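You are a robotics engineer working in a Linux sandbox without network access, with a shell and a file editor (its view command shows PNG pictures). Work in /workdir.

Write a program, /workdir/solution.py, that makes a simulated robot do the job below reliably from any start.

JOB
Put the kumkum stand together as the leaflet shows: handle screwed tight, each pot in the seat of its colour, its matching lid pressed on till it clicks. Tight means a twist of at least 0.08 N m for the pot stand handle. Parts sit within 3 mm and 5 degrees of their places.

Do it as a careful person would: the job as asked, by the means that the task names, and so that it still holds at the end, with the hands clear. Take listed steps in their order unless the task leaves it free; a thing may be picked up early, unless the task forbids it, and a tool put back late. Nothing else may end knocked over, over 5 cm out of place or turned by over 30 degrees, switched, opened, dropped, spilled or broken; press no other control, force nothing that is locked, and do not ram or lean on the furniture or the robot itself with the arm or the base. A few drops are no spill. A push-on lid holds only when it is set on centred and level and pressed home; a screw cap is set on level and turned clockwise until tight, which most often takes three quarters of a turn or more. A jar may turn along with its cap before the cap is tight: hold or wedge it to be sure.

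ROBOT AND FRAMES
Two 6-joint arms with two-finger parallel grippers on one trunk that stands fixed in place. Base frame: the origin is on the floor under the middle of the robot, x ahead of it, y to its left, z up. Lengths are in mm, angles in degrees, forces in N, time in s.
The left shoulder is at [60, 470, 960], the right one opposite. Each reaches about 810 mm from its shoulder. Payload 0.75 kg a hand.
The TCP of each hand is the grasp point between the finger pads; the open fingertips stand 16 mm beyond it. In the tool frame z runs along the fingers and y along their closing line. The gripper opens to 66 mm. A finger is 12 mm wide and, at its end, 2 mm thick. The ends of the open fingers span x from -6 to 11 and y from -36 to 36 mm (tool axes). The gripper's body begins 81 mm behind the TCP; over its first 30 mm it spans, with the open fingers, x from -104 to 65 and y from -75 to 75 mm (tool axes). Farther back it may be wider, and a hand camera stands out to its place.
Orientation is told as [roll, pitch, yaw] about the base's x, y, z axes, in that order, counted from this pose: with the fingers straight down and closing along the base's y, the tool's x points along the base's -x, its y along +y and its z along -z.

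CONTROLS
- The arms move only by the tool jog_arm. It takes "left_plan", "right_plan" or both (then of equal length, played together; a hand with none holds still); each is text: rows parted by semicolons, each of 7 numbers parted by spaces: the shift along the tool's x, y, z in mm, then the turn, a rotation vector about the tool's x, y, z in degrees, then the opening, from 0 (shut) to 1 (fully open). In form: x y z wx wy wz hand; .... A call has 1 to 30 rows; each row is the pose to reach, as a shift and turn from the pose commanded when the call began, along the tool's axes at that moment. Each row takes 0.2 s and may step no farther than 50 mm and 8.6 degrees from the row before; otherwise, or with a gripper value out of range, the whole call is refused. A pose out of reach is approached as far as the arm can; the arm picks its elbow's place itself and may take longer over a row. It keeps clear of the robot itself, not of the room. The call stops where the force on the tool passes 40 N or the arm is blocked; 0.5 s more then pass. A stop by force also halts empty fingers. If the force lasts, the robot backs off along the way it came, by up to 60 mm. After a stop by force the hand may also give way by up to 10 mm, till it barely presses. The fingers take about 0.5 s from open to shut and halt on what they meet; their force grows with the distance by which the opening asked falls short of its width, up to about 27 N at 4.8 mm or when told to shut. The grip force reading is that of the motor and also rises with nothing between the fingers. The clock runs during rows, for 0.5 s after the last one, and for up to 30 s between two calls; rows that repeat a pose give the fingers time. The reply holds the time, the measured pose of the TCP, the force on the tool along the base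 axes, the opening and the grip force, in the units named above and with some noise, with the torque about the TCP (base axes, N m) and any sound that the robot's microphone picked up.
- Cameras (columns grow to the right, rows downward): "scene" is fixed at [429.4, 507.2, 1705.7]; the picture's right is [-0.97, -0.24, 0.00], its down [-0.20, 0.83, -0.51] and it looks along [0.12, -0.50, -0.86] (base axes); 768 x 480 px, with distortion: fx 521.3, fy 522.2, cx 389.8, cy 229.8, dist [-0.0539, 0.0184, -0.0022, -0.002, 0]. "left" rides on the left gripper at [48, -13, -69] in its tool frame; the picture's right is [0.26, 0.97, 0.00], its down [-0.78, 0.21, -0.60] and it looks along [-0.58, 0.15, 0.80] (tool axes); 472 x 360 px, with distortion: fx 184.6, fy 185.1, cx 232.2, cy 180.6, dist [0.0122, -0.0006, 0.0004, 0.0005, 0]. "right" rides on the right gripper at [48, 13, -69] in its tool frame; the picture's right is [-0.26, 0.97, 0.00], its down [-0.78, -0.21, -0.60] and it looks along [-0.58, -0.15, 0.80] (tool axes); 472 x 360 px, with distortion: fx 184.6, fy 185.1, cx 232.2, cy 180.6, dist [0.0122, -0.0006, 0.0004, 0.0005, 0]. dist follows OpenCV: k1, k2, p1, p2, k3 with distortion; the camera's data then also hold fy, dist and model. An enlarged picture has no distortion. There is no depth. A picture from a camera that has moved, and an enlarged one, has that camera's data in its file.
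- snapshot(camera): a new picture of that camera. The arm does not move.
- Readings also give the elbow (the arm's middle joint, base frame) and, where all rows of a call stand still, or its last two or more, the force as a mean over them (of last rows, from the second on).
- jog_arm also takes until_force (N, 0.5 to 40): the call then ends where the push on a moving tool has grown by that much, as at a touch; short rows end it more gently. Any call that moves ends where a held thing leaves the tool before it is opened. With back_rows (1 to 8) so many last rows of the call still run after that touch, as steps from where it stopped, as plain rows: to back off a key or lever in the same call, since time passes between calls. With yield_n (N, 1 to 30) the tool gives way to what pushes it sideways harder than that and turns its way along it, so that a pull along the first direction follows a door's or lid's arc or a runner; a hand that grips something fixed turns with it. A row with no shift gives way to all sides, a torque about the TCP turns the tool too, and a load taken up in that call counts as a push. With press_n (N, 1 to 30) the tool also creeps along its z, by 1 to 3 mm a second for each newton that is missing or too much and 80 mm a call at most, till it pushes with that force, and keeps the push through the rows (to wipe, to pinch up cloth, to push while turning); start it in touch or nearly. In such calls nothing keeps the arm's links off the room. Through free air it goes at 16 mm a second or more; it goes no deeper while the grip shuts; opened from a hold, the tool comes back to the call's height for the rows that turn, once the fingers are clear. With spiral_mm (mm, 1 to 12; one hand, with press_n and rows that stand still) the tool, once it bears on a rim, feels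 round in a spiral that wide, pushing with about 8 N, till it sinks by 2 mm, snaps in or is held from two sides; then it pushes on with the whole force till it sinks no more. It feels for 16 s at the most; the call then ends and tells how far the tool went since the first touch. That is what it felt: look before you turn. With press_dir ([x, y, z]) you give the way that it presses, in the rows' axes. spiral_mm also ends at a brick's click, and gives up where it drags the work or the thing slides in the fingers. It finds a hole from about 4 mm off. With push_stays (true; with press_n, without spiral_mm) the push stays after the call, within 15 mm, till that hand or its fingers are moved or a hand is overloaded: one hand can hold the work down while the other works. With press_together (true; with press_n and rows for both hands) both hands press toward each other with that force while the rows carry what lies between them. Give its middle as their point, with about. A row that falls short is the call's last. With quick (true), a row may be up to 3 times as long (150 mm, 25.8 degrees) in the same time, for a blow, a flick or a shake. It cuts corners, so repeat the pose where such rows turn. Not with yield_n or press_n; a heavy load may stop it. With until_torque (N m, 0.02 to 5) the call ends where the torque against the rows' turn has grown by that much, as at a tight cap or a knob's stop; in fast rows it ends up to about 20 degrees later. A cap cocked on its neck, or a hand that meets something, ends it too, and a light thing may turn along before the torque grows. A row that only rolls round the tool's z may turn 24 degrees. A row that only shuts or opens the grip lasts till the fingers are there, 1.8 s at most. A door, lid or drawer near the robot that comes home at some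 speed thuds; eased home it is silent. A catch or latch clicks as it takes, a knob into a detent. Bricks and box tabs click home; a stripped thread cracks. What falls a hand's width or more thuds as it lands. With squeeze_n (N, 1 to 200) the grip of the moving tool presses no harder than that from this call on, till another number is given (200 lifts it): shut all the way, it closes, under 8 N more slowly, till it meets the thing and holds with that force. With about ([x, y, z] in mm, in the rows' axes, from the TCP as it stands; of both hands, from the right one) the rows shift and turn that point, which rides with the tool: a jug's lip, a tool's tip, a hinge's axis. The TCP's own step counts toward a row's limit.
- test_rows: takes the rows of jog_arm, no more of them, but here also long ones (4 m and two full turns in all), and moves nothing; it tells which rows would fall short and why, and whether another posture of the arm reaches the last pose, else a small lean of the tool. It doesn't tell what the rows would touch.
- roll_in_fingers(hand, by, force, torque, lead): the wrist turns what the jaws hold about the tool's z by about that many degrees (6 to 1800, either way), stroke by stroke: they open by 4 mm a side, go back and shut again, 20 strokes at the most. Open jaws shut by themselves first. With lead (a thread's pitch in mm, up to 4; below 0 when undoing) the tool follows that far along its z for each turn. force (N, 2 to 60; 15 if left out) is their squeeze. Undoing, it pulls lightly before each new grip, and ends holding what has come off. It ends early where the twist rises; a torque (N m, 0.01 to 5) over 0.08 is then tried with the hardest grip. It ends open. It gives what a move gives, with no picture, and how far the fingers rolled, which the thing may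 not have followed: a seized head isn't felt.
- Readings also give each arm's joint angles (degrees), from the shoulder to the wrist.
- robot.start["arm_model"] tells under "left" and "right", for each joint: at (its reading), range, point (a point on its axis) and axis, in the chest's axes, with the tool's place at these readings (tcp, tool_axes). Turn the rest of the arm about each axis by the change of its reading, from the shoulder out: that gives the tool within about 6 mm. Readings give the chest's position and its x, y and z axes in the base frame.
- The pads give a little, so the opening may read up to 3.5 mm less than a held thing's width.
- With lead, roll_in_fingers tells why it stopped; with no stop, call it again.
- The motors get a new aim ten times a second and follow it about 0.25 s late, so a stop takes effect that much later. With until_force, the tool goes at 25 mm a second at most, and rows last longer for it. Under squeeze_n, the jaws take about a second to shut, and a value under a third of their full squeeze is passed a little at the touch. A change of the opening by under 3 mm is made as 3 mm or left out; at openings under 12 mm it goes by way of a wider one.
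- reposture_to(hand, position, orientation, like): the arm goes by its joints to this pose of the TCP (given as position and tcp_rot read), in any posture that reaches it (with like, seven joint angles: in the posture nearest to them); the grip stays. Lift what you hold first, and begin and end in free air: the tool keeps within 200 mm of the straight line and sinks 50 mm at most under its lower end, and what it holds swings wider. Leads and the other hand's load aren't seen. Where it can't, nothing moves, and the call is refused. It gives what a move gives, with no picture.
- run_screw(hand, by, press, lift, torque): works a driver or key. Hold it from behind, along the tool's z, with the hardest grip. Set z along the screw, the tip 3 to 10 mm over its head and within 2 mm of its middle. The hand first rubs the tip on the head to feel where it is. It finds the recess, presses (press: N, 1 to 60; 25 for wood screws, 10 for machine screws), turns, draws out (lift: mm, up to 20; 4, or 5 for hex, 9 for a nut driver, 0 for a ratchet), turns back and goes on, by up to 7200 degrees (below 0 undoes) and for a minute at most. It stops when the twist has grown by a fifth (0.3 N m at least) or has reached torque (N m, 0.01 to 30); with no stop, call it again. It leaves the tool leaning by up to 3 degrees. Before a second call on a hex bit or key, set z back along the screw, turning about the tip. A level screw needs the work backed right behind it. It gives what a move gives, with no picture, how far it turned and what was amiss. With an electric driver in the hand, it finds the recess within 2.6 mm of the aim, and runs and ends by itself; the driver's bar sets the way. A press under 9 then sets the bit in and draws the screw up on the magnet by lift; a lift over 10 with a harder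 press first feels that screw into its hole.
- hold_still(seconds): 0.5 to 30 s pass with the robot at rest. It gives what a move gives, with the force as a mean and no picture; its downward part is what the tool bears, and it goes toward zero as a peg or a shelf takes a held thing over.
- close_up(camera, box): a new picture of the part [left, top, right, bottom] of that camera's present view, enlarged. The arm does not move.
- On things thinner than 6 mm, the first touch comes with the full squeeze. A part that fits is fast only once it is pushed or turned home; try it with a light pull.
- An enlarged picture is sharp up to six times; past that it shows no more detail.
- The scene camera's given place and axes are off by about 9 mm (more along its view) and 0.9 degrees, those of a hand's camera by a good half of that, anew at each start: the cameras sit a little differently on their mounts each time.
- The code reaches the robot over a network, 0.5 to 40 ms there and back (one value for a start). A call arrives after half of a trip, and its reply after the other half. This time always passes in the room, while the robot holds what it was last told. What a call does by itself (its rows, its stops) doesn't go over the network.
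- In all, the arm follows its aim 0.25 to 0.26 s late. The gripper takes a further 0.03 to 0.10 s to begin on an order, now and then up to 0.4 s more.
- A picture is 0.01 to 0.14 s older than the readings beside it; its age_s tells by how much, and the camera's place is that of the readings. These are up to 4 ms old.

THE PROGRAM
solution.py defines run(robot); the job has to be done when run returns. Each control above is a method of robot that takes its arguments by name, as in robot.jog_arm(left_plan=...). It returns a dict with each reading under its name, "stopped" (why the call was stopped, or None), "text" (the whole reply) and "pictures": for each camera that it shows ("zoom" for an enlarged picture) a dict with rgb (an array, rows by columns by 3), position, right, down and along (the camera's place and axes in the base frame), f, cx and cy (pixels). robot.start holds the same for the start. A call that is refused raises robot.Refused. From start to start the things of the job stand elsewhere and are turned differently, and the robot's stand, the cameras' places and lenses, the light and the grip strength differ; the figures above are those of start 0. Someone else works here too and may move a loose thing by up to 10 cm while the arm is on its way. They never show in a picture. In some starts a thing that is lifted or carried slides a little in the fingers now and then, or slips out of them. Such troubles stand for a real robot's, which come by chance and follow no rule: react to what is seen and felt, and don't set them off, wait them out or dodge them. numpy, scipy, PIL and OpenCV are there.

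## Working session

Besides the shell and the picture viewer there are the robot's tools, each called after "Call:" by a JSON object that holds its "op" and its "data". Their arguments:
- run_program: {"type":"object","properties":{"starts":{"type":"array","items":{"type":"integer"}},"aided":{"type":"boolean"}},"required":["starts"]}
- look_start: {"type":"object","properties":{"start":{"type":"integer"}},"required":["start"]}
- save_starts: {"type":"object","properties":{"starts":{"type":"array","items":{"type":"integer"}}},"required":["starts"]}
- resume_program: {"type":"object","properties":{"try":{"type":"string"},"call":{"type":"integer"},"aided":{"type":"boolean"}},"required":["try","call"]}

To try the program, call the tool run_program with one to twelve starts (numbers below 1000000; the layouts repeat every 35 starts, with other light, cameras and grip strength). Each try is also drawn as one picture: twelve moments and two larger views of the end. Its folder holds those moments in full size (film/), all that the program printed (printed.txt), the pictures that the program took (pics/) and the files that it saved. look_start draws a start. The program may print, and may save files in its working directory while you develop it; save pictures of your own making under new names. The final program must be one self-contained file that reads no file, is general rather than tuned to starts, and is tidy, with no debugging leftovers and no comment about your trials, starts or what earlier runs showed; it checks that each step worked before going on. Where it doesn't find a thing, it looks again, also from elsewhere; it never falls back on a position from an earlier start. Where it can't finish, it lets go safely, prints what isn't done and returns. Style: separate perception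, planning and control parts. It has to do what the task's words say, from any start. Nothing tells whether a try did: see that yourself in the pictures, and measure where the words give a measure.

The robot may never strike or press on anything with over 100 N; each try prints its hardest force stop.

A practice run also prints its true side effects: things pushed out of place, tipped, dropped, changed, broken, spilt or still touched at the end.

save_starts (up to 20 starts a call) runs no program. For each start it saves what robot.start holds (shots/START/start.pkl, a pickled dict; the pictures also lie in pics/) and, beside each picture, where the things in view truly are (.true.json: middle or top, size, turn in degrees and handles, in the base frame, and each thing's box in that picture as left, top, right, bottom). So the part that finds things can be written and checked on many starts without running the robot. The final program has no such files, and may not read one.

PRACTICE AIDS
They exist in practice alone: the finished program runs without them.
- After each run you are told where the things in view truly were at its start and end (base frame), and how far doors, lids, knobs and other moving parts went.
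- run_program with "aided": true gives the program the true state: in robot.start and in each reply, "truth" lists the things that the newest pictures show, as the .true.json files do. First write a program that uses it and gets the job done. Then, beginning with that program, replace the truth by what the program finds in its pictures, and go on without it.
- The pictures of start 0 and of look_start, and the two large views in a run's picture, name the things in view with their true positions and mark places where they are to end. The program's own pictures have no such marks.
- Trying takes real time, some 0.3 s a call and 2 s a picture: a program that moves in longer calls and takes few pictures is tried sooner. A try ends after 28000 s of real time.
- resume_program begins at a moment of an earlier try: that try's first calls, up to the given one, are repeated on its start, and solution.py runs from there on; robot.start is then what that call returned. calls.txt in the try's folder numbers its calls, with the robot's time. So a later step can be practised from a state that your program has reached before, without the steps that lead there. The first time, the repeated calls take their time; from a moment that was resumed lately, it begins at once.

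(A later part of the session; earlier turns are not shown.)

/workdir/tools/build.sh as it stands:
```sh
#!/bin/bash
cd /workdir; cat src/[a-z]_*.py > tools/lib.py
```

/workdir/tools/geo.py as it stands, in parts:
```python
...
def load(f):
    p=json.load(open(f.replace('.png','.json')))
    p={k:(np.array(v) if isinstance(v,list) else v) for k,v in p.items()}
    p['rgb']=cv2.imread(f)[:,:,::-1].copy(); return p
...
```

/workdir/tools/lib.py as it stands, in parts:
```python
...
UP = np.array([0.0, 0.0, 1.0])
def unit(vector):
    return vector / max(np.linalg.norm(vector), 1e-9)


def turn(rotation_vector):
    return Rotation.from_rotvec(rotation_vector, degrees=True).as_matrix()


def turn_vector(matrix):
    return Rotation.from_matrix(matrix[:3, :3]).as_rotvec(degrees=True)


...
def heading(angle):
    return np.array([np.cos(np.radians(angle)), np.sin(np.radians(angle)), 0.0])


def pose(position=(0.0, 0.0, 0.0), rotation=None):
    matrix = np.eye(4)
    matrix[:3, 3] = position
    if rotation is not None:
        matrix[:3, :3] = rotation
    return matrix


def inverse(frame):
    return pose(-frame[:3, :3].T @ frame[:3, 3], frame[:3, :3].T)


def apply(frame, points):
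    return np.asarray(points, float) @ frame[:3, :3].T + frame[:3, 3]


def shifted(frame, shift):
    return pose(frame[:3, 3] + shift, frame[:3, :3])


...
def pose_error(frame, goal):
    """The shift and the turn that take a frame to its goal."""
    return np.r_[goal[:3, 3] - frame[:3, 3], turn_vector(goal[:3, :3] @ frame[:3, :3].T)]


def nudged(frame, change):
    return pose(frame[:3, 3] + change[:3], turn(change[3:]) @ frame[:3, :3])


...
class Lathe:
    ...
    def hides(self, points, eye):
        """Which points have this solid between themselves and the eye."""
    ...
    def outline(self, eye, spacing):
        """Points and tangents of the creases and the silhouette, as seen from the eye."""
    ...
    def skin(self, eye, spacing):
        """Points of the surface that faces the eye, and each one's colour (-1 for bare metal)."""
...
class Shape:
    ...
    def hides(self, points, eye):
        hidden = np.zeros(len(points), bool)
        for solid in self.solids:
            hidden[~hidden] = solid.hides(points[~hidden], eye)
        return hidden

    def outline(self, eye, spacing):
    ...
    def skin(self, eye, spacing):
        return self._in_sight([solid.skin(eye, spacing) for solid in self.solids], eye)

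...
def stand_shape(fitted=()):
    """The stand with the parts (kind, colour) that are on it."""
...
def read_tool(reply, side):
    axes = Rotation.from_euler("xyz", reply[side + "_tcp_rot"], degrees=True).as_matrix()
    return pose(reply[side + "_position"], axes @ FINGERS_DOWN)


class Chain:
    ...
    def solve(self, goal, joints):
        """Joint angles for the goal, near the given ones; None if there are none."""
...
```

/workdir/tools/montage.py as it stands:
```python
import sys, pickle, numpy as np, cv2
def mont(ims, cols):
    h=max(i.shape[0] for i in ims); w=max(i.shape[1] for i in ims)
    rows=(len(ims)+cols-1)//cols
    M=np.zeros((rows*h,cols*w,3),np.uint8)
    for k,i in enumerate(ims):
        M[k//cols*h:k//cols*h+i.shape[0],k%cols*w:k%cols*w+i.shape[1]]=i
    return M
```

View /workdir/view/a.png

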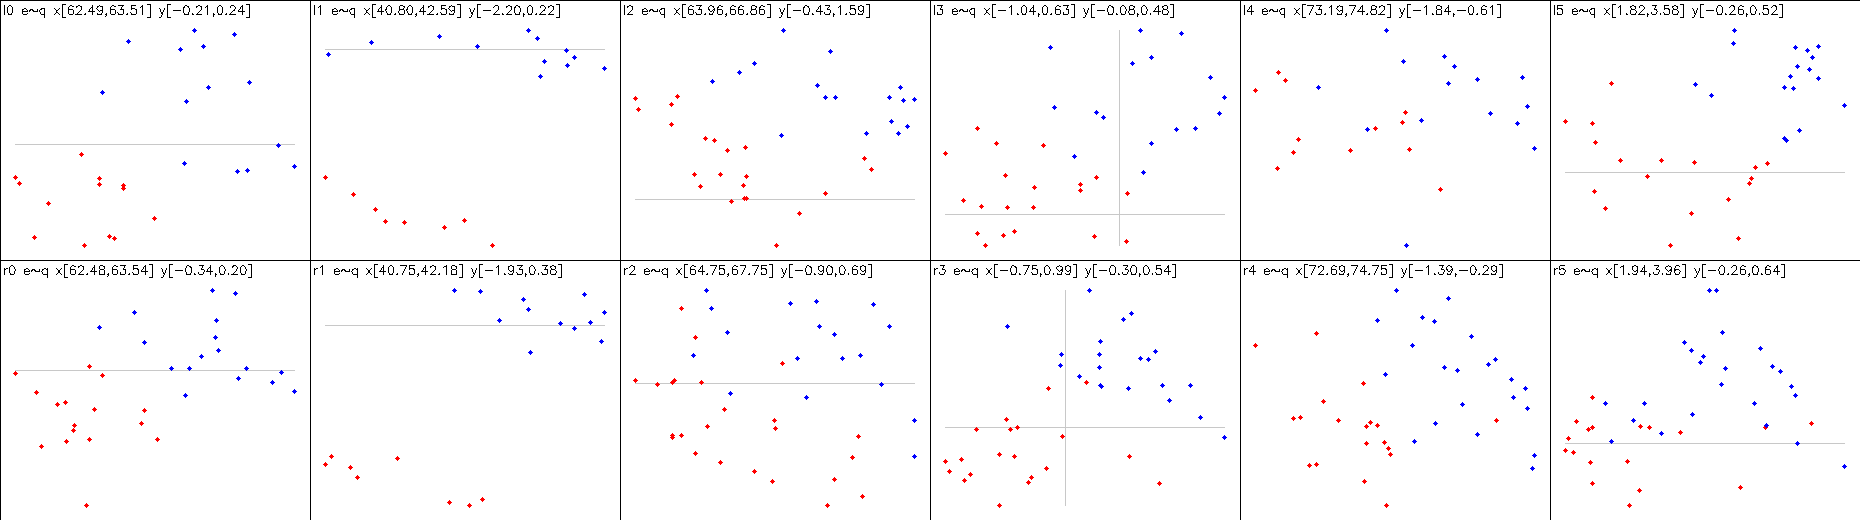

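```bash
cd /workdir; cat > src/c_vision.py <<'E'


# ----------------------------------------------------------------------------------------
# Perception: finding and measuring shapes in pictures
# ----------------------------------------------------------------------------------------

# Edges of a finger in the tool frame, y counted from its pad: the tip, the back and the front.
FINGER_EDGES = np.array([[(7.4, 0.1, 16), (-2.4, 0.1, 16)],
                         [(-2.4, 0.1, 16), (-16.6, 4.0, -24)],
                         [(7.4, 2.05, 16), (13.6, 14.55, -14)]])
FINGER_HULLS = (np.array([(7.4, 0, 16), (7.4, 2, 16), (-2.4, 0, 16), (-30, 7, -62), (-30, 34, -62),
                          (20, 27, -44), (17, 3, -30), (20, 34, -62)]),
                np.array([(17, 3, -30), (27, 5, -48), (27, 26, -46), (22, 36, -46), (10, 36, -58), (10, 5, -58)]))


def given_camera(picture):
    axes = np.array([picture["right"], picture["down"], picture["along"]], float).T
    return pose(picture["position"], Rotation.from_matrix(axes).as_matrix())


class View:
    """A picture without distortion, and the pose of the camera that took it."""

    def __init__(self, picture, camera):
        self.camera, self.eye = camera, camera[:3, 3]
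        self.focal, self.middle = picture["f"], np.array([picture["cx"], picture["cy"]])
        rgb = np.ascontiguousarray(picture["rgb"])
        self.size = np.array(rgb.shape[1::-1])
        self.clear = np.ones(rgb.shape[:2], np.uint8)
        if picture.get("dist") is not None:
            ideal = np.array([[self.focal, 0, self.middle[0]], [0, self.focal, self.middle[1]], [0, 0, 1.0]])
            lens = ideal.copy()
            lens[1, 1] = picture.get("fy", self.focal)
            rgb, self.clear = (cv2.undistort(image, lens, np.array(picture["dist"], float), None, ideal)
                               for image in (rgb, self.clear))
        self.clear = cv2.erode(self.clear, np.ones((5, 5), np.uint8), borderValue=0)
        self.rgb = rgb
        red, green, blue = cv2.split(cv2.GaussianBlur(np.log(rgb.astype(np.float32) + 20), (0, 0), 0.8))
        self.features = cv2.merge([(red + green + blue) * 0.45, (red - green) * 2.0, (green - blue) * 1.5])
        self.paint = self._paint(cv2.GaussianBlur(rgb.astype(np.float32), (0, 0), 0.8))

    @staticmethod
    def _paint(rgb):
        """How surely each pixel is red, yellow or green paint rather than wood, metal or paper."""
        red, green, blue = cv2.split(np.log(rgb + 6))
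        warm, sunny = red - green, green - blue
        redness = (warm - 0.5 * np.maximum(sunny, 0) - 0.5) / 0.35
        yellowness = (sunny - 0.6 * np.maximum(warm, 0) - 0.62) / 0.4
        greenness = (-warm - 0.08) / 0.25
        return np.clip(cv2.merge([redness, yellowness, greenness]), 0, 1)

    def project(self, points):
        local = (points - self.eye) @ self.camera[:3, :3]
        return local[..., :2] / np.maximum(local[..., 2:], 1.0) * self.focal + self.middle

    def rays(self, pixels):
        return np.c_[(pixels - self.middle) / self.focal, np.ones(len(pixels))] @ self.camera[:3, :3].T

    def pixels_per_mm(self, point):
        return self.focal / max((point - self.eye) @ self.camera[:3, 2], 1.0)

    def normals(self, points, tangents):
        along = self.project(points + 0.1 * tangents) - self.project(points)
        return along[..., ::-1] * [1, -1] / np.maximum(np.linalg.norm(along, axis=-1, keepdims=True), 1e-9)

    def shows(self, pixels):
        column, row = np.moveaxis(np.clip(np.round(pixels), 0, self.size - 1).astype(int), -1, 0)
        return self.clear[row, column] > 0

    def mask_fingers(self, tool, opening):
        for way in (1, -1):
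            for hull in FINGER_HULLS:
                corners = self.project(apply(tool, (hull + [0, opening / 2, 0]) * [1, way, 1]))
                polygon = cv2.convexHull(np.clip(corners, -2e4, 2e4).astype(np.int32))
                cv2.fillConvexPoly(self.clear, polygon, 0)
                cv2.polylines(self.clear, [polygon], True, 0, int(2.5 * self.pixels_per_mm(tool[:3, 3])) + 2)

    def edge_field(self, blur):
        """At each pixel the direction (as a doubled angle) and the clarity of an edge nearby."""
        smooth = cv2.GaussianBlur(self.features, (0, 0), max(0.5 * blur, 0.3))
        scale = np.hypot(0.8, 0.5 * blur) / 8
        dx, dy = cv2.Sobel(smooth, -1, 1, 0, scale=scale), cv2.Sobel(smooth, -1, 0, 1, scale=scale)
        xx, xy, yy = ((a * b).sum(axis=2) for a, b in ((dx, dx), (dx, dy), (dy, dy)))
        energy = xx + yy + 1e-9
        field = cv2.merge([xx - yy, 2 * xy]) / (energy + 0.06 * np.sqrt(energy))[..., None]
        return cv2.GaussianBlur(field, (0, 0), max(0.4 * blur, 0.3))

    def nearest_edges(self, pixels, normals, reach):
        """Along each normal: the offset of the likeliest edge in pixels, and its clarity (0 to 1)."""
        offsets = np.arange(-reach - 1, reach + 1.01, 0.5)
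        profiles = sample(self.features, pixels[:, None] + normals[:, None] * offsets[:, None])
        slopes, offsets = np.linalg.norm(profiles[:, 2:] - profiles[:, :-2], axis=2), offsets[2:-2]
        before, here, after = slopes[:, :-2], slopes[:, 1:-1], slopes[:, 2:]
        merit = ((here >= after) & (here > before)) * here / (here + 0.1) * np.exp(-(offsets / reach) ** 2 / 0.72)
        best = np.arange(len(pixels)), merit.argmax(axis=1)
        before, here, after = before[best], here[best], after[best]
        found = offsets[best[1]] + np.clip(0.25 * (before - after) / np.minimum(before - 2 * here + after, -1e-6), -1, 1)
        return found, (merit[best] > 0) * here ** 2 / (here ** 2 + 0.04 ** 2)


def sample(image, pixels):
    pixels = pixels.astype(np.float32)
    return cv2.remap(image, pixels[..., 0], pixels[..., 1], cv2.INTER_LINEAR)


def unhidden(view, points, others):
    """Which of these points (base frame) no other (shape, pose) hides."""
    free = np.ones(len(points), bool)
    for shape, frame in others:
        back = inverse(frame)
        free &= ~shape.hides(apply(back, points), apply(back, view.eye))
    return free


def seen_outline(view, shape, frame, spacing, others=()):
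    """The shape's outline (in its own frame), less what other things hide."""
    points, tangents = shape.outline(apply(inverse(frame), view.eye), spacing)
    free = unhidden(view, apply(frame, points), others)
    return points[free], tangents[free]


def edge_scores(view, field, points, tangents, shifts):
    """How well a shifted outline lies on edges, and which share of it is in the picture."""
    normals = view.normals(points, tangents)
    pixels = view.project(points + shifts[:, None])
    shown = view.shows(pixels)
    doubled = np.c_[normals[:, 0] ** 2 - normals[:, 1] ** 2, 2 * normals[:, 0] * normals[:, 1]]
    agreement = np.sum(sample(field, pixels) * doubled, axis=2) * shown
    return agreement.sum(axis=1) / np.maximum(shown.sum(axis=1), 0.7 * len(points)), shown.mean(axis=1)


def paint_scores(view, points, colours, shifts):
    """How much paint shows where it should, less what shows where it should not."""
    if not (colours >= 0).any():
        return np.zeros(len(shifts))
    pixels = view.project(points + shifts[:, None])
    shown, paint = view.shows(pixels), sample(view.paint, pixels)
    own, scores = np.unique(colours[colours >= 0]), np.zeros(len(shifts))
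    for colour in own:
        for wanted, weight in ((colours == colour, 1.0), (colours != colour, -1.0)):
            count = np.maximum(shown[:, wanted].sum(axis=1), 0.6 * wanted.sum() + 1)
            scores += weight * (paint[:, wanted, colour] * shown[:, wanted]).sum(axis=1) / count
    return scores / len(own)


def seen_skin(view, shape, frame, others=()):
    """Surface points with their colours, and a ring of bare ground around the shape (base frame)."""
    eye = apply(inverse(frame), view.eye)
    points, colours = shape.skin(eye, 4.0 if shape.is_round else 7.0)
    ring = np.array([heading(angle) for angle in range(0, 360, 8)]) * (shape.radius + 6)
    ring = np.vstack([ring, ring + UP * shape.height / 2])
    ring = ring[~shape.hides(ring, eye) & ~shape.hides(2 * ring - eye, eye)]
    points, colours = apply(frame, np.vstack([points, ring])), np.r_[colours, np.full(len(ring), -1)]
    free = unhidden(view, points, others)
    return points[free], colours[free]


def match_scores(view, field, shape, frame, shifts, others=()):
    """How much the picture looks like the shape at each shift from the pose."""
    points, tangents = seen_outline(view, shape, frame, 2.5 if shape.is_round else 6.0, others)
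    if len(points) < 12:
        return np.zeros(len(shifts))
    edges, _ = edge_scores(view, field, apply(frame, points), tangents @ frame[:3, :3].T, shifts)
    return edges + 0.6 * paint_scores(view, *seen_skin(view, shape, frame, others), shifts)


def grid(*axes):
    return np.stack(np.meshgrid(*axes, indexing="ij"), axis=-1).reshape(-1, len(axes))


def steps(reach, step):
    count = int(np.ceil(reach / step))
    return np.arange(-count, count + 1) * step


def search_near(view, shape, frame, reach, others=(), spin=0.0, depth=0.06):
    """The best match within reach (mm, across the line of sight) and spin (degrees), coarse to fine."""
    for step in (max(reach / 9, 1.0), 0.7):
        middle = apply(frame, UP * shape.height / 2)
        sight = unit(middle - view.eye)
        across = unit(np.cross(sight, view.camera[:3, 1]))
        far = depth * np.linalg.norm(middle - view.eye)
        shifts = grid(steps(reach, step), steps(reach, step), np.linspace(-far, far, 5)) @ np.array(
            [across, np.cross(sight, across), sight])
        field = view.edge_field(step * view.pixels_per_mm(middle))
        turned = [frame @ pose(rotation=turn(UP * angle)) for angle in steps(spin, 1.5 * step)]
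        scores = np.array([match_scores(view, field, shape, each, shifts, others) for each in turned])
        best_turn, best_shift = np.unravel_index(scores.argmax(), scores.shape)
        frame = shifted(turned[best_turn], shifts[best_shift])
        reach, spin, depth = 1.2 * step, min(spin, 0.7 * step), depth / 3
    return frame


def snap_to_edges(views, outline, frame, prior, doubt, reaches, pivot):
    """Moves a pose till an outline lies on the pictures' edges.

    outline(view, frame) gives points and tangents in the frame. The pose is drawn toward the
    prior, which has the given doubt (mm and degrees, base axes, at the pivot). Returns the
    pose, the share of the outline that lies on an edge, and how many points were in sight."""
    frame, prior = frame @ pose(pivot), prior @ pose(pivot)
    firmness = np.diag(1.0 / np.square(doubt))
    support = count = 0
    for turn_number, reach in enumerate(reaches):
        if turn_number % 3 == 0:
            outlines = [outline(view, frame @ pose(-pivot)) for view in views]
        matrix, vector = firmness.copy(), firmness @ pose_error(frame, prior)
        support = count = 0
        for view, (points, tangents) in zip(views, outlines):
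            points = apply(frame, points - pivot)
            shown = view.shows(view.project(points))
            if not shown.any():
                continue
            points, tangents = points[shown], tangents[shown] @ frame[:3, :3].T
            pixels, normals, scale = view.project(points), view.normals(points, tangents), view.pixels_per_mm(frame[:3, 3])
            offsets, clarity = view.nearest_edges(pixels, normals, max(reach * scale, 1.8))
            pull = np.stack([np.sum((view.project(points + 0.1 * axis) - pixels) * normals, axis=1) / 0.1
                             for axis in np.eye(3)], axis=1)
            rows = np.c_[pull, np.radians(np.cross(points - frame[:3, 3], pull))]
            weights = clarity / (1 + (offsets / max(0.4 * reach * scale, 0.6)) ** 2) / (0.8 + (0.4 * scale) ** 2)
            matrix += rows.T @ (rows * weights[:, None])
            vector += rows.T @ (weights * offsets)
            support += np.sum(clarity * (np.abs(offsets) < max(0.35 * scale, 0.7)))
            count += len(points)
        frame = nudged(frame, np.linalg.solve(matrix, vector))
    return frame @ pose(-pivot), support / max(count, 1), count


Sighting = namedtuple("Sighting", "frame support length paint")
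SNAP_REACHES = (2.5, 2.0, 2.0, 1.5, 1.5, 1.2, 1.0, 1.0, 0.8, 0.7, 0.7, 0.6)


def measure(view, shape, frame, prior, doubt, others=(), reaches=SNAP_REACHES):
    """The shape's pose in all six degrees of freedom, from a close guess."""
    spacing = 1.2 if shape.is_round else 2.0
    frame, support, count = snap_to_edges(
        [view], lambda each, at: seen_outline(each, shape, at, spacing, others), frame, prior, doubt, reaches,
        UP * shape.height / 2)
    paint = paint_scores(view, *seen_skin(view, shape, frame, others), np.zeros((1, 3)))[0]
    return Sighting(frame, support, count * spacing, paint)


def locate_fingers(view, opening):
    """From a view given in the tool's frame: where the open fingers truly are in that frame."""
    points, tangents = [], []
    for way in (1, -1):
        for start, end in (FINGER_EDGES + [0, opening / 2, 0]) * [1, way, 1]:
            shares = np.linspace(0.08, 0.92, int(np.linalg.norm(end - start)))
            points += list(start + shares[:, None] * (end - start))
            tangents += [unit(end - start)] * len(shares)
    points, tangents = np.array(points), np.array(tangents)
    shifts = grid(steps(14, 1.4), steps(12, 1.5), steps(16, 2.0))
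    scores, _ = edge_scores(view, view.edge_field(1.5 * view.pixels_per_mm(np.zeros(3))), points, tangents, shifts)
    frame, support, _ = snap_to_edges([view], lambda *_: (points, tangents), pose(shifts[scores.argmax()]), np.eye(4),
                                      [8, 8, 8, 0.3, 0.3, 0.3], SNAP_REACHES, np.zeros(3))
    return frame, support
E
sed -i '1s/^/from collections import namedtuple\n\n/' src/a_geometry.py; tools/build.sh; cd tools; cat > dbg.py <<'E'
from lib import *; import pickle
from montage import mont
np.set_printoptions(suppress=True,precision=2,linewidth=200)
def overlay(view,items,text='',s=1.):
    im=view.rgb[:,:,::-1].copy(); im[view.clear==0]=im[view.clear==0]//2+[60,0,0]
    if s!=1: im=cv2.resize(im,None,fx=s,fy=s,interpolation=cv2.INTER_CUBIC)
    for k,(shape,frame) in enumerate(items):
        P,_=seen_outline(view,shape,frame,2.,[o for j,o in enumerate(items) if j!=k])
        for u in (view.project(apply(frame,P))+.5)*s-.5:
            if np.abs(u).max()<5000: cv2.circle(im,(int(u[0]*8),int(u[1]*8)),5,[(255,0,255),(255,255,0),(0,255,0)][k%3],-1,cv2.LINE_AA,3)
    cv2.putText(im,text,(3,14),0,.45,(255,255,255),1); return im
E
cat > an2.py <<'E'
from dbg import *; import time
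o=pickle.load(open('/workdir/runs/009_start18/log.pkl','rb')); ims=[]; st=o['start']; S=stand_shape(); res={}
for side in('left','right'):
    p=st['pictures'][side]; given=inverse(read_tool(st,side))@given_camera(p)
    F,sup=locate_fingers(View(p,given),66); mount=inverse(F)@given; print(side,F[:3,3],turn_vector(F),sup)
    log,shots,n0=o[side]; R=[]
    for i,p,t in shots:
        tool=read_tool(log[i][2],side); tool=given_camera(p)@inverse(given); v=View(p,tool@mount); v.mask_fingers(tool,66)
        T=pose([456,-31,740],turn([0,0,9]))@pose([-13.2,0,0])
        t0=time.time(); f=search_near(v,S,T,30,spin=4.5); t1=time.time(); m=measure(v,S,f,T,[20,20,20,5,5,5]); t2=time.time()
        true=T@inverse(m.frame)@tool; e=pose_error(tool,true)
        print(i,log[i][1].round(),e,round(m.support,2),m.length,round(m.paint,2),round(t1-t0,1),round(t2-t1,1)) if len(R)%3==0 else 0
        R.append((log[i][1],log[i][0],tool,true,m.support,log[i-1][1])); ims.append(overlay(v,[(S,m.frame)],f'{m.support:.2f} {m.paint:.2f}'))
    res[side]=R
pickle.dump(res,open('an2.pkl','wb'))
cv2.imwrite('/workdir/view/a.png',mont(ims[::8],4))
E
python3 an2.py
```

```text
left [ 0.41 -0.48  8.2 ] [-0.26 -0.01  0.49] 0.9199042
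1 [45. 38. 67. 13. 56. 42.] [-1.6  -6.23  4.42 -1.56 -2.41 -0.59] 0.7 1656.0 0.9 0.6 0.0
5 [49. 53. 40.  4. 73. 31.] [-3.51 -7.24  3.41 -2.01 -2.12 -1.11] 0.72 1362.0 0.92 0.6 0.0
8 [ 58.  42.  69. -21.  47.  53.] [-6.84 -8.37  2.92 -2.04 -1.18 -1.9 ] 0.72 1456.0 0.9 0.6 0.0
12 [52. 48. 50. -3. 65. 29.] [-4.4  -7.6   2.62 -2.08 -1.85 -1.43] 0.71 1440.0 0.91 0.6 0.0
16 [43. 36. 81. 29. 37. -5.] [-0.04 -3.33  4.54 -0.92 -2.69  0.15] 0.72 1442.0 0.85 0.6 0.0
20 [47. 31. 92. 21. 22.  5.] [-1.19 -3.89  5.43 -1.24 -2.75 -0.09] 0.73 1252.0 0.79 0.6 0.0
23 [48. 39. 67.  8. 53. 27.] [-2.77 -6.79  3.85 -1.84 -2.3  -0.78] 0.7 1544.0 0.89 0.6 0.0
27 [ 51.  37.  83.   8.  30. -44.] [-2.84 -5.1   5.08 -1.67 -2.18 -0.65] 0.77 1396.0 0.86 0.6 0.0
31 [47. 43. 55.  7. 66. 46.] [-2.61 -7.63  3.36 -1.7  -2.19 -0.85] 0.71 1548.0 0.91 0.6 0.0
35 [47. 55. 40. 10. 73. -6.] [-2.95 -6.49  3.07 -1.98 -1.98 -0.88] 0.69 1432.0 0.85 0.6 0.0
38 [53. 39. 74. -6. 43. 41.] [-4.93 -7.47  4.45 -2.02 -1.95 -1.28] 0.71 1542.0 0.89 0.6 0.0
right [ 6.07  7.26 -2.96] [ 0.18 -0.07 -0.14] 0.9282225
1 [ 37.  23. 107.  49.  24.  -8.] [-5.04  0.23 -1.62 -1.74 -2.24  1.05] 0.75 1454.0 0.92 0.6 0.0
5 [48. 40. 70. -2. 57. 50.] [-3.06  4.87 -0.81 -0.69 -2.03  1.54] 0.75 1374.0 0.8 0.6 0.0
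8 [45. 35. 79.  7. 46.  3.] [-3.45  2.73 -0.76 -0.86 -2.36  1.49] 0.76 1384.0 0.93 0.6 0.0
12 [ 43.  26.  97.  20.  30. -41.] [-3.65  1.34 -0.81 -0.94 -2.62  1.22] 0.76 1414.0 0.92 0.6 0.0
16 [ 43.  26. 103.  26.  18.  -4.] [-4.23  2.06 -0.25 -1.08 -2.39  1.37] 0.76 1372.0 0.92 0.6 0.0
20 [48. 54. 37. -0. 84. -3.] [-2.04  2.72 -1.61 -0.61 -2.18  1.07] 0.75 1294.0 0.73 0.6 0.0
23 [41. 30. 84. 16. 48. -0.] [-3.05  2.47 -1.12 -0.97 -2.25  1.28] 0.74 1608.0 0.93 0.6 0.0
27 [52. 34. 72. -8. 58.  7.] [-3.21  4.53 -0.45 -0.78 -2.03  1.59] 0.75 1436.0 0.91 0.6 0.0
31 [45. 40. 69.  4. 58. 45.] [-2.72  3.79 -1.13 -0.58 -2.13  1.51] 0.8 1354.0 0.8 0.6 0.0
35 [ 48.  48.  52.   1.  73. -12.] [-2.69  2.23 -1.78 -0.72 -2.09  1.31] 0.72 1340.0 0.83 0.6 0.0
38 [ 58.  25. 104. -44.  25.  20.] [-8.78  6.12 -0.72 -0.47 -1.15  2.43] 0.77 1380.0 0.9 0.6 0.0
```

View /workdir/view/a.png

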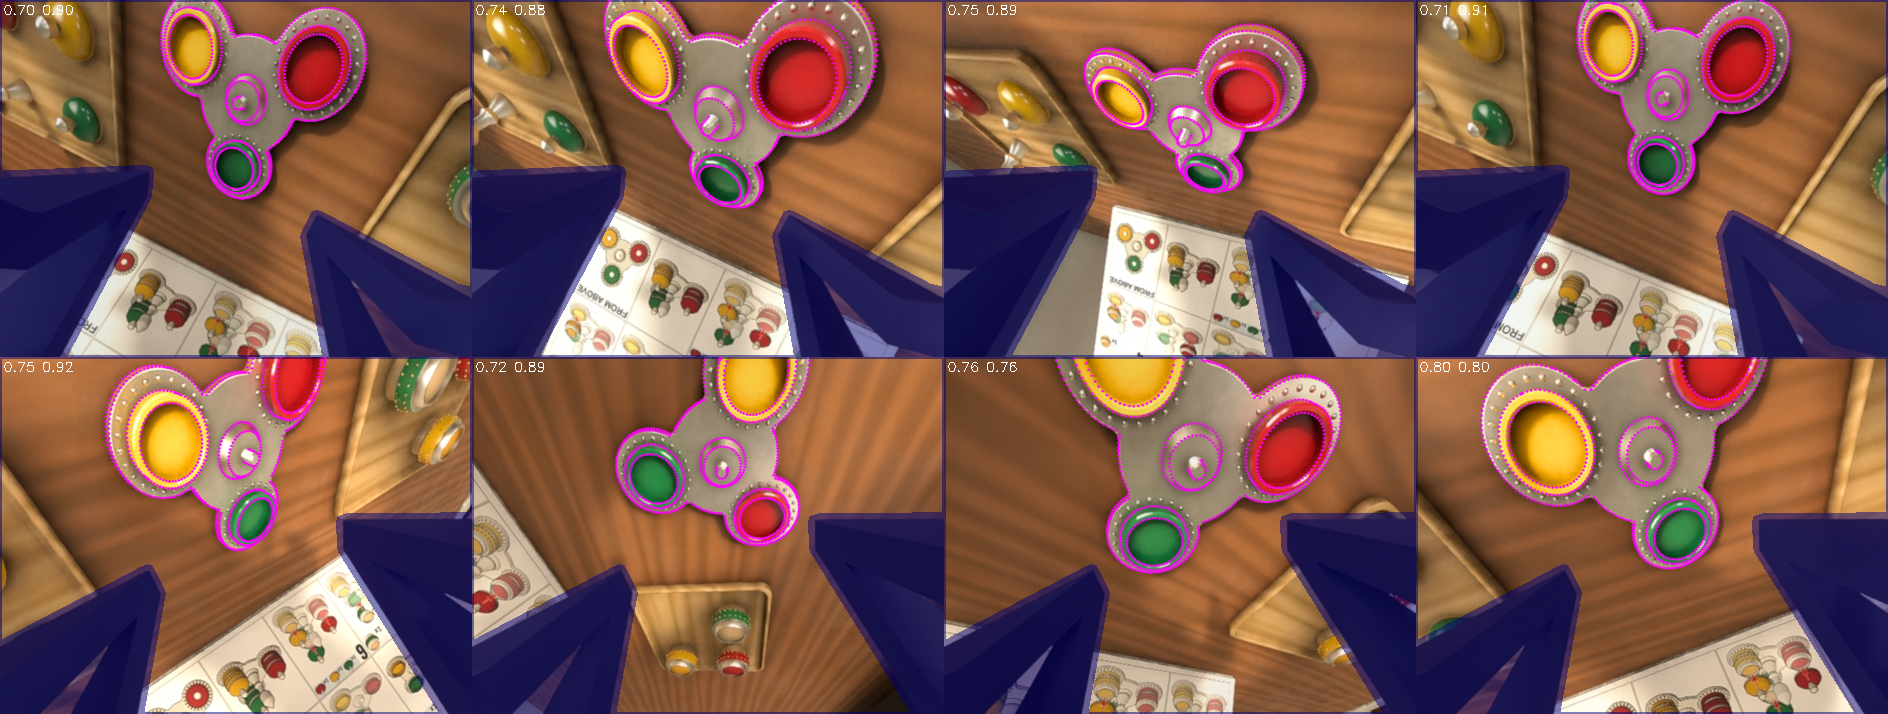

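```bash
cd /workdir; ls; ls src tools runs; wc -l src/*.py; cat tools/build.sh; cat src/a_geometry.py src/b_parts.py
```

```text
pics
runs
shots
solution.py
src
start0
tools
view
runs:
003_start7
004_start7
005_start7
006_start4
007_start10
007_start13
007_start27
007_start34
007_start4
008_start13
008_start18
009_start13
009_start18

src:
a_geometry.py
b_parts.py
c_vision.py
d_kinematics.py

tools:
an1.py
an2.pkl
an2.py
build.sh
cal_all.py
cal_finger.py
cal_pot.py
dbg.py
exp_base.py
geo.py
lathe0.py
lib.py
montage.py
par.pkl
shapefit.py
   77 src/a_geometry.py
  184 src/b_parts.py
  255 src/c_vision.py
   61 src/d_kinematics.py
  577 total
#!/bin/bash
cd /workdir; cat src/[a-z]_*.py > tools/lib.py
from collections import namedtuple

import cv2
import numpy as np
from scipy.spatial.transform import Rotation

# ----------------------------------------------------------------------------------------
# Geometry (mm and degrees; a pose is a 4 x 4 matrix)
# ----------------------------------------------------------------------------------------

UP = np.array([0.0, 0.0, 1.0])


def unit(vector):
    return vector / max(np.linalg.norm(vector), 1e-9)


def turn(rotation_vector):
    return Rotation.from_rotvec(rotation_vector, degrees=True).as_matrix()


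def turn_vector(matrix):
    return Rotation.from_matrix(matrix[:3, :3]).as_rotvec(degrees=True)


def turn_between(a, b):
    """The smallest rotation that takes direction a to direction b."""
    return turn(unit(np.cross(a, b)) * angle_between(a, b))


def angle_between(a, b):
    return np.degrees(np.arctan2(np.linalg.norm(np.cross(a, b)), np.dot(a, b)))


def wrap(angle):
    return (angle + 180.0) % 360.0 - 180.0


def bearing(vector):
    return np.degrees(np.arctan2(vector[1], vector[0]))


def heading(angle):
    return np.array([np.cos(np.radians(angle)), np.sin(np.radians(angle)), 0.0])


def pose(position=(0.0, 0.0, 0.0), rotation=None):
    matrix = np.eye(4)
    matrix[:3, 3] = position
    if rotation is not None:
        matrix[:3, :3] = rotation
    return matrix


def inverse(frame):
    return pose(-frame[:3, :3].T @ frame[:3, 3], frame[:3, :3].T)


def apply(frame, points):
    return np.asarray(points, float) @ frame[:3, :3].T + frame[:3, 3]


def shifted(frame, shift):
    return pose(frame[:3, 3] + shift, frame[:3, :3])


def turned_about(frame, point, rotation):
    return pose(point + rotation @ (frame[:3, 3] - point), rotation @ frame[:3, :3])


def pose_error(frame, goal):
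    """The shift and the turn that take a frame to its goal."""
    return np.r_[goal[:3, 3] - frame[:3, 3], turn_vector(goal[:3, :3] @ frame[:3, :3].T)]


def nudged(frame, change):
    return pose(frame[:3, 3] + change[:3], turn(change[3:]) @ frame[:3, :3])


# ----------------------------------------------------------------------------------------
# Perception: the parts' shapes (origin in the middle of the underside, z up)
# ----------------------------------------------------------------------------------------

TABLE_Z = 740.0
TRAY_Z = 745.0
COLOURS = ("red", "yellow", "green")
SEAT_BEARING = {"green": 0.0, "red": 120.0, "yellow": 240.0}
SEAT_CIRCLE = 53.0
SEAT_FLOOR = 11.0
SEAT_TOP = 18.4
BOSS_TOP = 16.7
STUD_TOP = 27.7
POT_TOP = 34.6
LID_ON_POT = 29.0


class Lathe:
    """A turned solid. The profile of (radius, height) runs from the axis below to the axis
    above; creases are the corners that show as a line, painted the stretches that are coloured
    and tinted those whose colour says nothing."""

    CELLS_PER_MM = 4

    def __init__(self, profile, creases=(), painted=(), tinted=(), colour=None, at=(0, 0, 0)):
        self.profile = np.array(profile, float)
        self.creases, self.painted, self.tinted = creases, painted, tinted
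        self.colour = colour
        self.at = np.array(at, float)
        steps = np.diff(self.profile, axis=0)
        self.lengths = np.linalg.norm(steps, axis=1)
        self.slopes = steps / self.lengths[:, None]
        self.normals = self.slopes[:, ::-1] * [1, -1]
        self.radius = self.profile[:, 0].max()
        self.low, self.high = self.profile[:, 1].min(), self.profile[:, 1].max()
        self.section = self._section()

    def _section(self):
        """The solid's cross-section as a raster, shrunk a little."""
        corners = np.round((self.profile - [0, self.low]) * self.CELLS_PER_MM).astype(np.int32) + [0, 2]
        raster = np.zeros((corners[:, 1].max() + 3, corners[:, 0].max() + 3), np.uint8)
        cv2.fillPoly(raster, [corners], 1)
        return cv2.erode(raster, np.ones((3, 3), np.uint8)) > 0

    def contains(self, points):
        local = points - self.at
        column = np.round(np.hypot(local[..., 0], local[..., 1]) * self.CELLS_PER_MM).astype(int)
        row = np.round((local[..., 2] - self.low) * self.CELLS_PER_MM).astype(int) + 2
        rows, columns = self.section.shape
        return self.section[np.clip(row, 0, rows - 1), np.minimum(column, columns - 1)]

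    def hides(self, points, eye):
        """Which points have this solid between themselves and the eye."""
        rays = eye - points
        rays /= np.linalg.norm(rays, axis=1)[:, None]
        offsets = self.at + UP * (self.low + self.high) / 2 - points
        nearest = np.sum(offsets * rays, axis=1)
        reach = np.hypot(self.radius, (self.high - self.low) / 2)
        half_chord = np.sqrt(np.maximum(reach ** 2 - np.sum(offsets ** 2, axis=1) + nearest ** 2, 0))
        begin, end = np.maximum(nearest - half_chord, 0.6), nearest + half_chord
        near = end > begin
        along = begin[near, None] + (end - begin)[near, None] * np.linspace(0, 1, int(2 * reach))
        hidden = np.zeros(len(points), bool)
        hidden[near] = self.contains(points[near, None] + along[..., None] * rays[near, None]).any(axis=1)
        return hidden

    def outline(self, eye, spacing):
        """Points and tangents of the creases and the silhouette, as seen from the eye."""
        local = eye - self.at
        distance, side = max(np.hypot(local[0], local[1]), 1e-6), np.arctan2(local[1], local[0])
        rows = []
        for i in range(1, len(self.profile) - 1):
            radius, height = self.profile[i]
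            angles = np.linspace(0, 2 * np.pi, max(6, int(2 * np.pi * radius / spacing)), endpoint=False)
            below, above = (n[0] * (distance * np.cos(angles - side) - radius) + n[1] * (local[2] - height) > 0
                            for n in self.normals[i - 1:i + 1])
            convex = self.normals[i - 1] @ self.slopes[i] < 0
            shown = ((below ^ above) & convex) | (below & above & (i in self.creases))
            rows += [(radius, height, angle, 0, 1, 0) for angle in angles[shown]]
        for start, slope, normal, length in zip(self.profile, self.slopes, self.normals, self.lengths):
            count = round(length / spacing) if normal[0] > 1e-3 else 0
            for k in range(count):
                radius, height = start + slope * length * (k + 0.5) / count
                cosine = (radius - normal[1] * (local[2] - height) / normal[0]) / distance
                if abs(cosine) < 1:
                    rows += [(radius, height, side + way * np.arccos(cosine), slope[0], 0, slope[1])
                             for way in (1, -1)]
        radius, height, angle, outward, around, upward = np.array(rows).reshape(-1, 6).T
        cos, sin = np.cos(angle), np.sin(angle)
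        return (np.c_[radius * cos, radius * sin, height] + self.at,
                np.c_[outward * cos - around * sin, outward * sin + around * cos, upward])

    def skin(self, eye, spacing):
        """Points of the surface that faces the eye, and each one's colour (-1 for bare metal)."""
        rows = []
        for i, (start, slope, normal, length) in enumerate(zip(self.profile, self.slopes, self.normals, self.lengths)):
            colour = COLOURS.index(self.colour) if i in self.painted else -1
            count = 0 if i in self.tinted else round(length / spacing)
            for k in range(count):
                radius, height = start + slope * length * (k + 0.5) / count
                for angle in np.linspace(0, 2 * np.pi, max(1, int(2 * np.pi * radius / spacing)), endpoint=False):
                    rows.append((radius, height, angle + k, normal[0], normal[1], colour))
        radius, height, angle, outward, upward, colour = np.array(rows).reshape(-1, 6).T
        points = np.c_[radius * np.cos(angle), radius * np.sin(angle), height] + self.at
        rays = (eye - points) / np.linalg.norm(eye - points, axis=1)[:, None]
        facing = np.sum(rays * np.c_[outward * np.cos(angle), outward * np.sin(angle), upward], axis=1) > 0.3
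        return points[facing], colour[facing].astype(int)


class Shape:
    """Solids that move as one; the plates among them are fused into one flat piece."""

    def __init__(self, solids, plates=()):
        self.plates = list(plates)
        self.solids = list(solids) + self.plates
        self.is_round = not plates
        self.radius = max(np.hypot(*s.at[:2]) + s.radius for s in self.solids)
        self.height = max(s.at[2] + s.high for s in self.solids)

    def hides(self, points, eye):
        hidden = np.zeros(len(points), bool)
        for solid in self.solids:
            hidden[~hidden] = solid.hides(points[~hidden], eye)
        return hidden

    def outline(self, eye, spacing):
        pieces = []
        for solid in self.solids:
            points, tangents = solid.outline(eye, spacing)
            free = np.ones(len(points), bool)
            for other in self.plates if solid in self.plates else ():
                if other is not solid:
                    free &= np.hypot(*(points - other.at)[:, :2].T) > other.radius + 2
            pieces.append((points[free], tangents[free]))
        return self._in_sight(pieces, eye)

    def skin(self, eye, spacing):
        return self._in_sight([solid.skin(eye, spacing) for solid in self.solids], eye)

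    def _in_sight(self, pieces, eye):
        points, extras = (np.concatenate(column) for column in zip(*pieces))
        seen = ~self.hides(points, eye)
        return points[seen], extras[seen]


def seat_middle(colour):
    return heading(SEAT_BEARING[colour]) * SEAT_CIRCLE


def place_of(kind, colour=None):
    """Where a part belongs, in the stand's frame."""
    if kind == "handle":
        return UP * BOSS_TOP
    return seat_middle(colour) + UP * (SEAT_FLOOR + (LID_ON_POT if kind == "lid" else 0.0))


def part_solid(kind, colour=None, at=(0, 0, 0)):
    if kind == "handle":
        return Lathe([(0, 0), (12.4, 0), (12.4, 4.6), (5.7, 20.8), (9, 26.2), (5.5, 32.1), (5.5, 45.5),
                      (12.5, 55.2), (12.5, 74.2), (1, 92.1), (0, 92.1)], creases=(4,), at=at)
    if kind == "pot":
        powder = (11,) if colour != "green" else ()
        return Lathe([(0, 0), (16.9, 0), (17.7, 0.8), (17.7, 10.6), (23.35, 13.65), (23.25, 19.6), (22.5, 27.6),
                      (17.25, 29.5), (17.25, POT_TOP), (16.05, POT_TOP), (16.05, 31), (15, 31), (0, 31)],
                     creases=(4, 6, 9), painted=(4, 5) + powder, tinted=(7, 9), colour=colour, at=at)
    return Lathe([(0, 0), (22.8, 0), (22.75, 2.85), (22.4, 7), (20.7, 10.5), (17.3, 14), (14, 15.7), (4.5, 19.8),
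                  (4.5, 22.4), (7, 22.9), (7, 30.9), (2.9, 35), (0, 35)],
                 creases=(2, 10), painted=(2, 3, 4, 5, 6), tinted=(1, 7, 9), colour=colour, at=at)


def stand_shape(fitted=()):
    """The stand with the parts (kind, colour) that are on it."""
    def plate(radius, at):
        return Lathe([(0, 5.4), (radius, 5.4), (radius, 10), (radius - 0.5, 10.5), (0, 10.5)], creases=(2,), at=at)

    solids = [Lathe([(0, 10.5), (16.9, 10.5), (13.45, BOSS_TOP), (3.9, BOSS_TOP), (3.9, STUD_TOP - 1),
                     (2.9, STUD_TOP), (0, STUD_TOP)], creases=(1, 2))]
    solids += [Lathe([(0, 10.5), (22.3, 10.5), (22.3, 17.7), (21.6, SEAT_TOP), (19.05, SEAT_TOP), (18.35, 17.7),
                      (18.35, SEAT_FLOOR), (0, SEAT_FLOOR)], creases=(5,), painted=(1, 3, 5, 6), colour=colour,
                     at=seat_middle(colour)) for colour in COLOURS]
    solids += [part_solid(kind, colour, place_of(kind, colour)) for kind, colour in fitted]
    return Shape(solids, [plate(39.85, (0, 0, 0))] + [plate(30.85, seat_middle(colour)) for colour in COLOURS])
```

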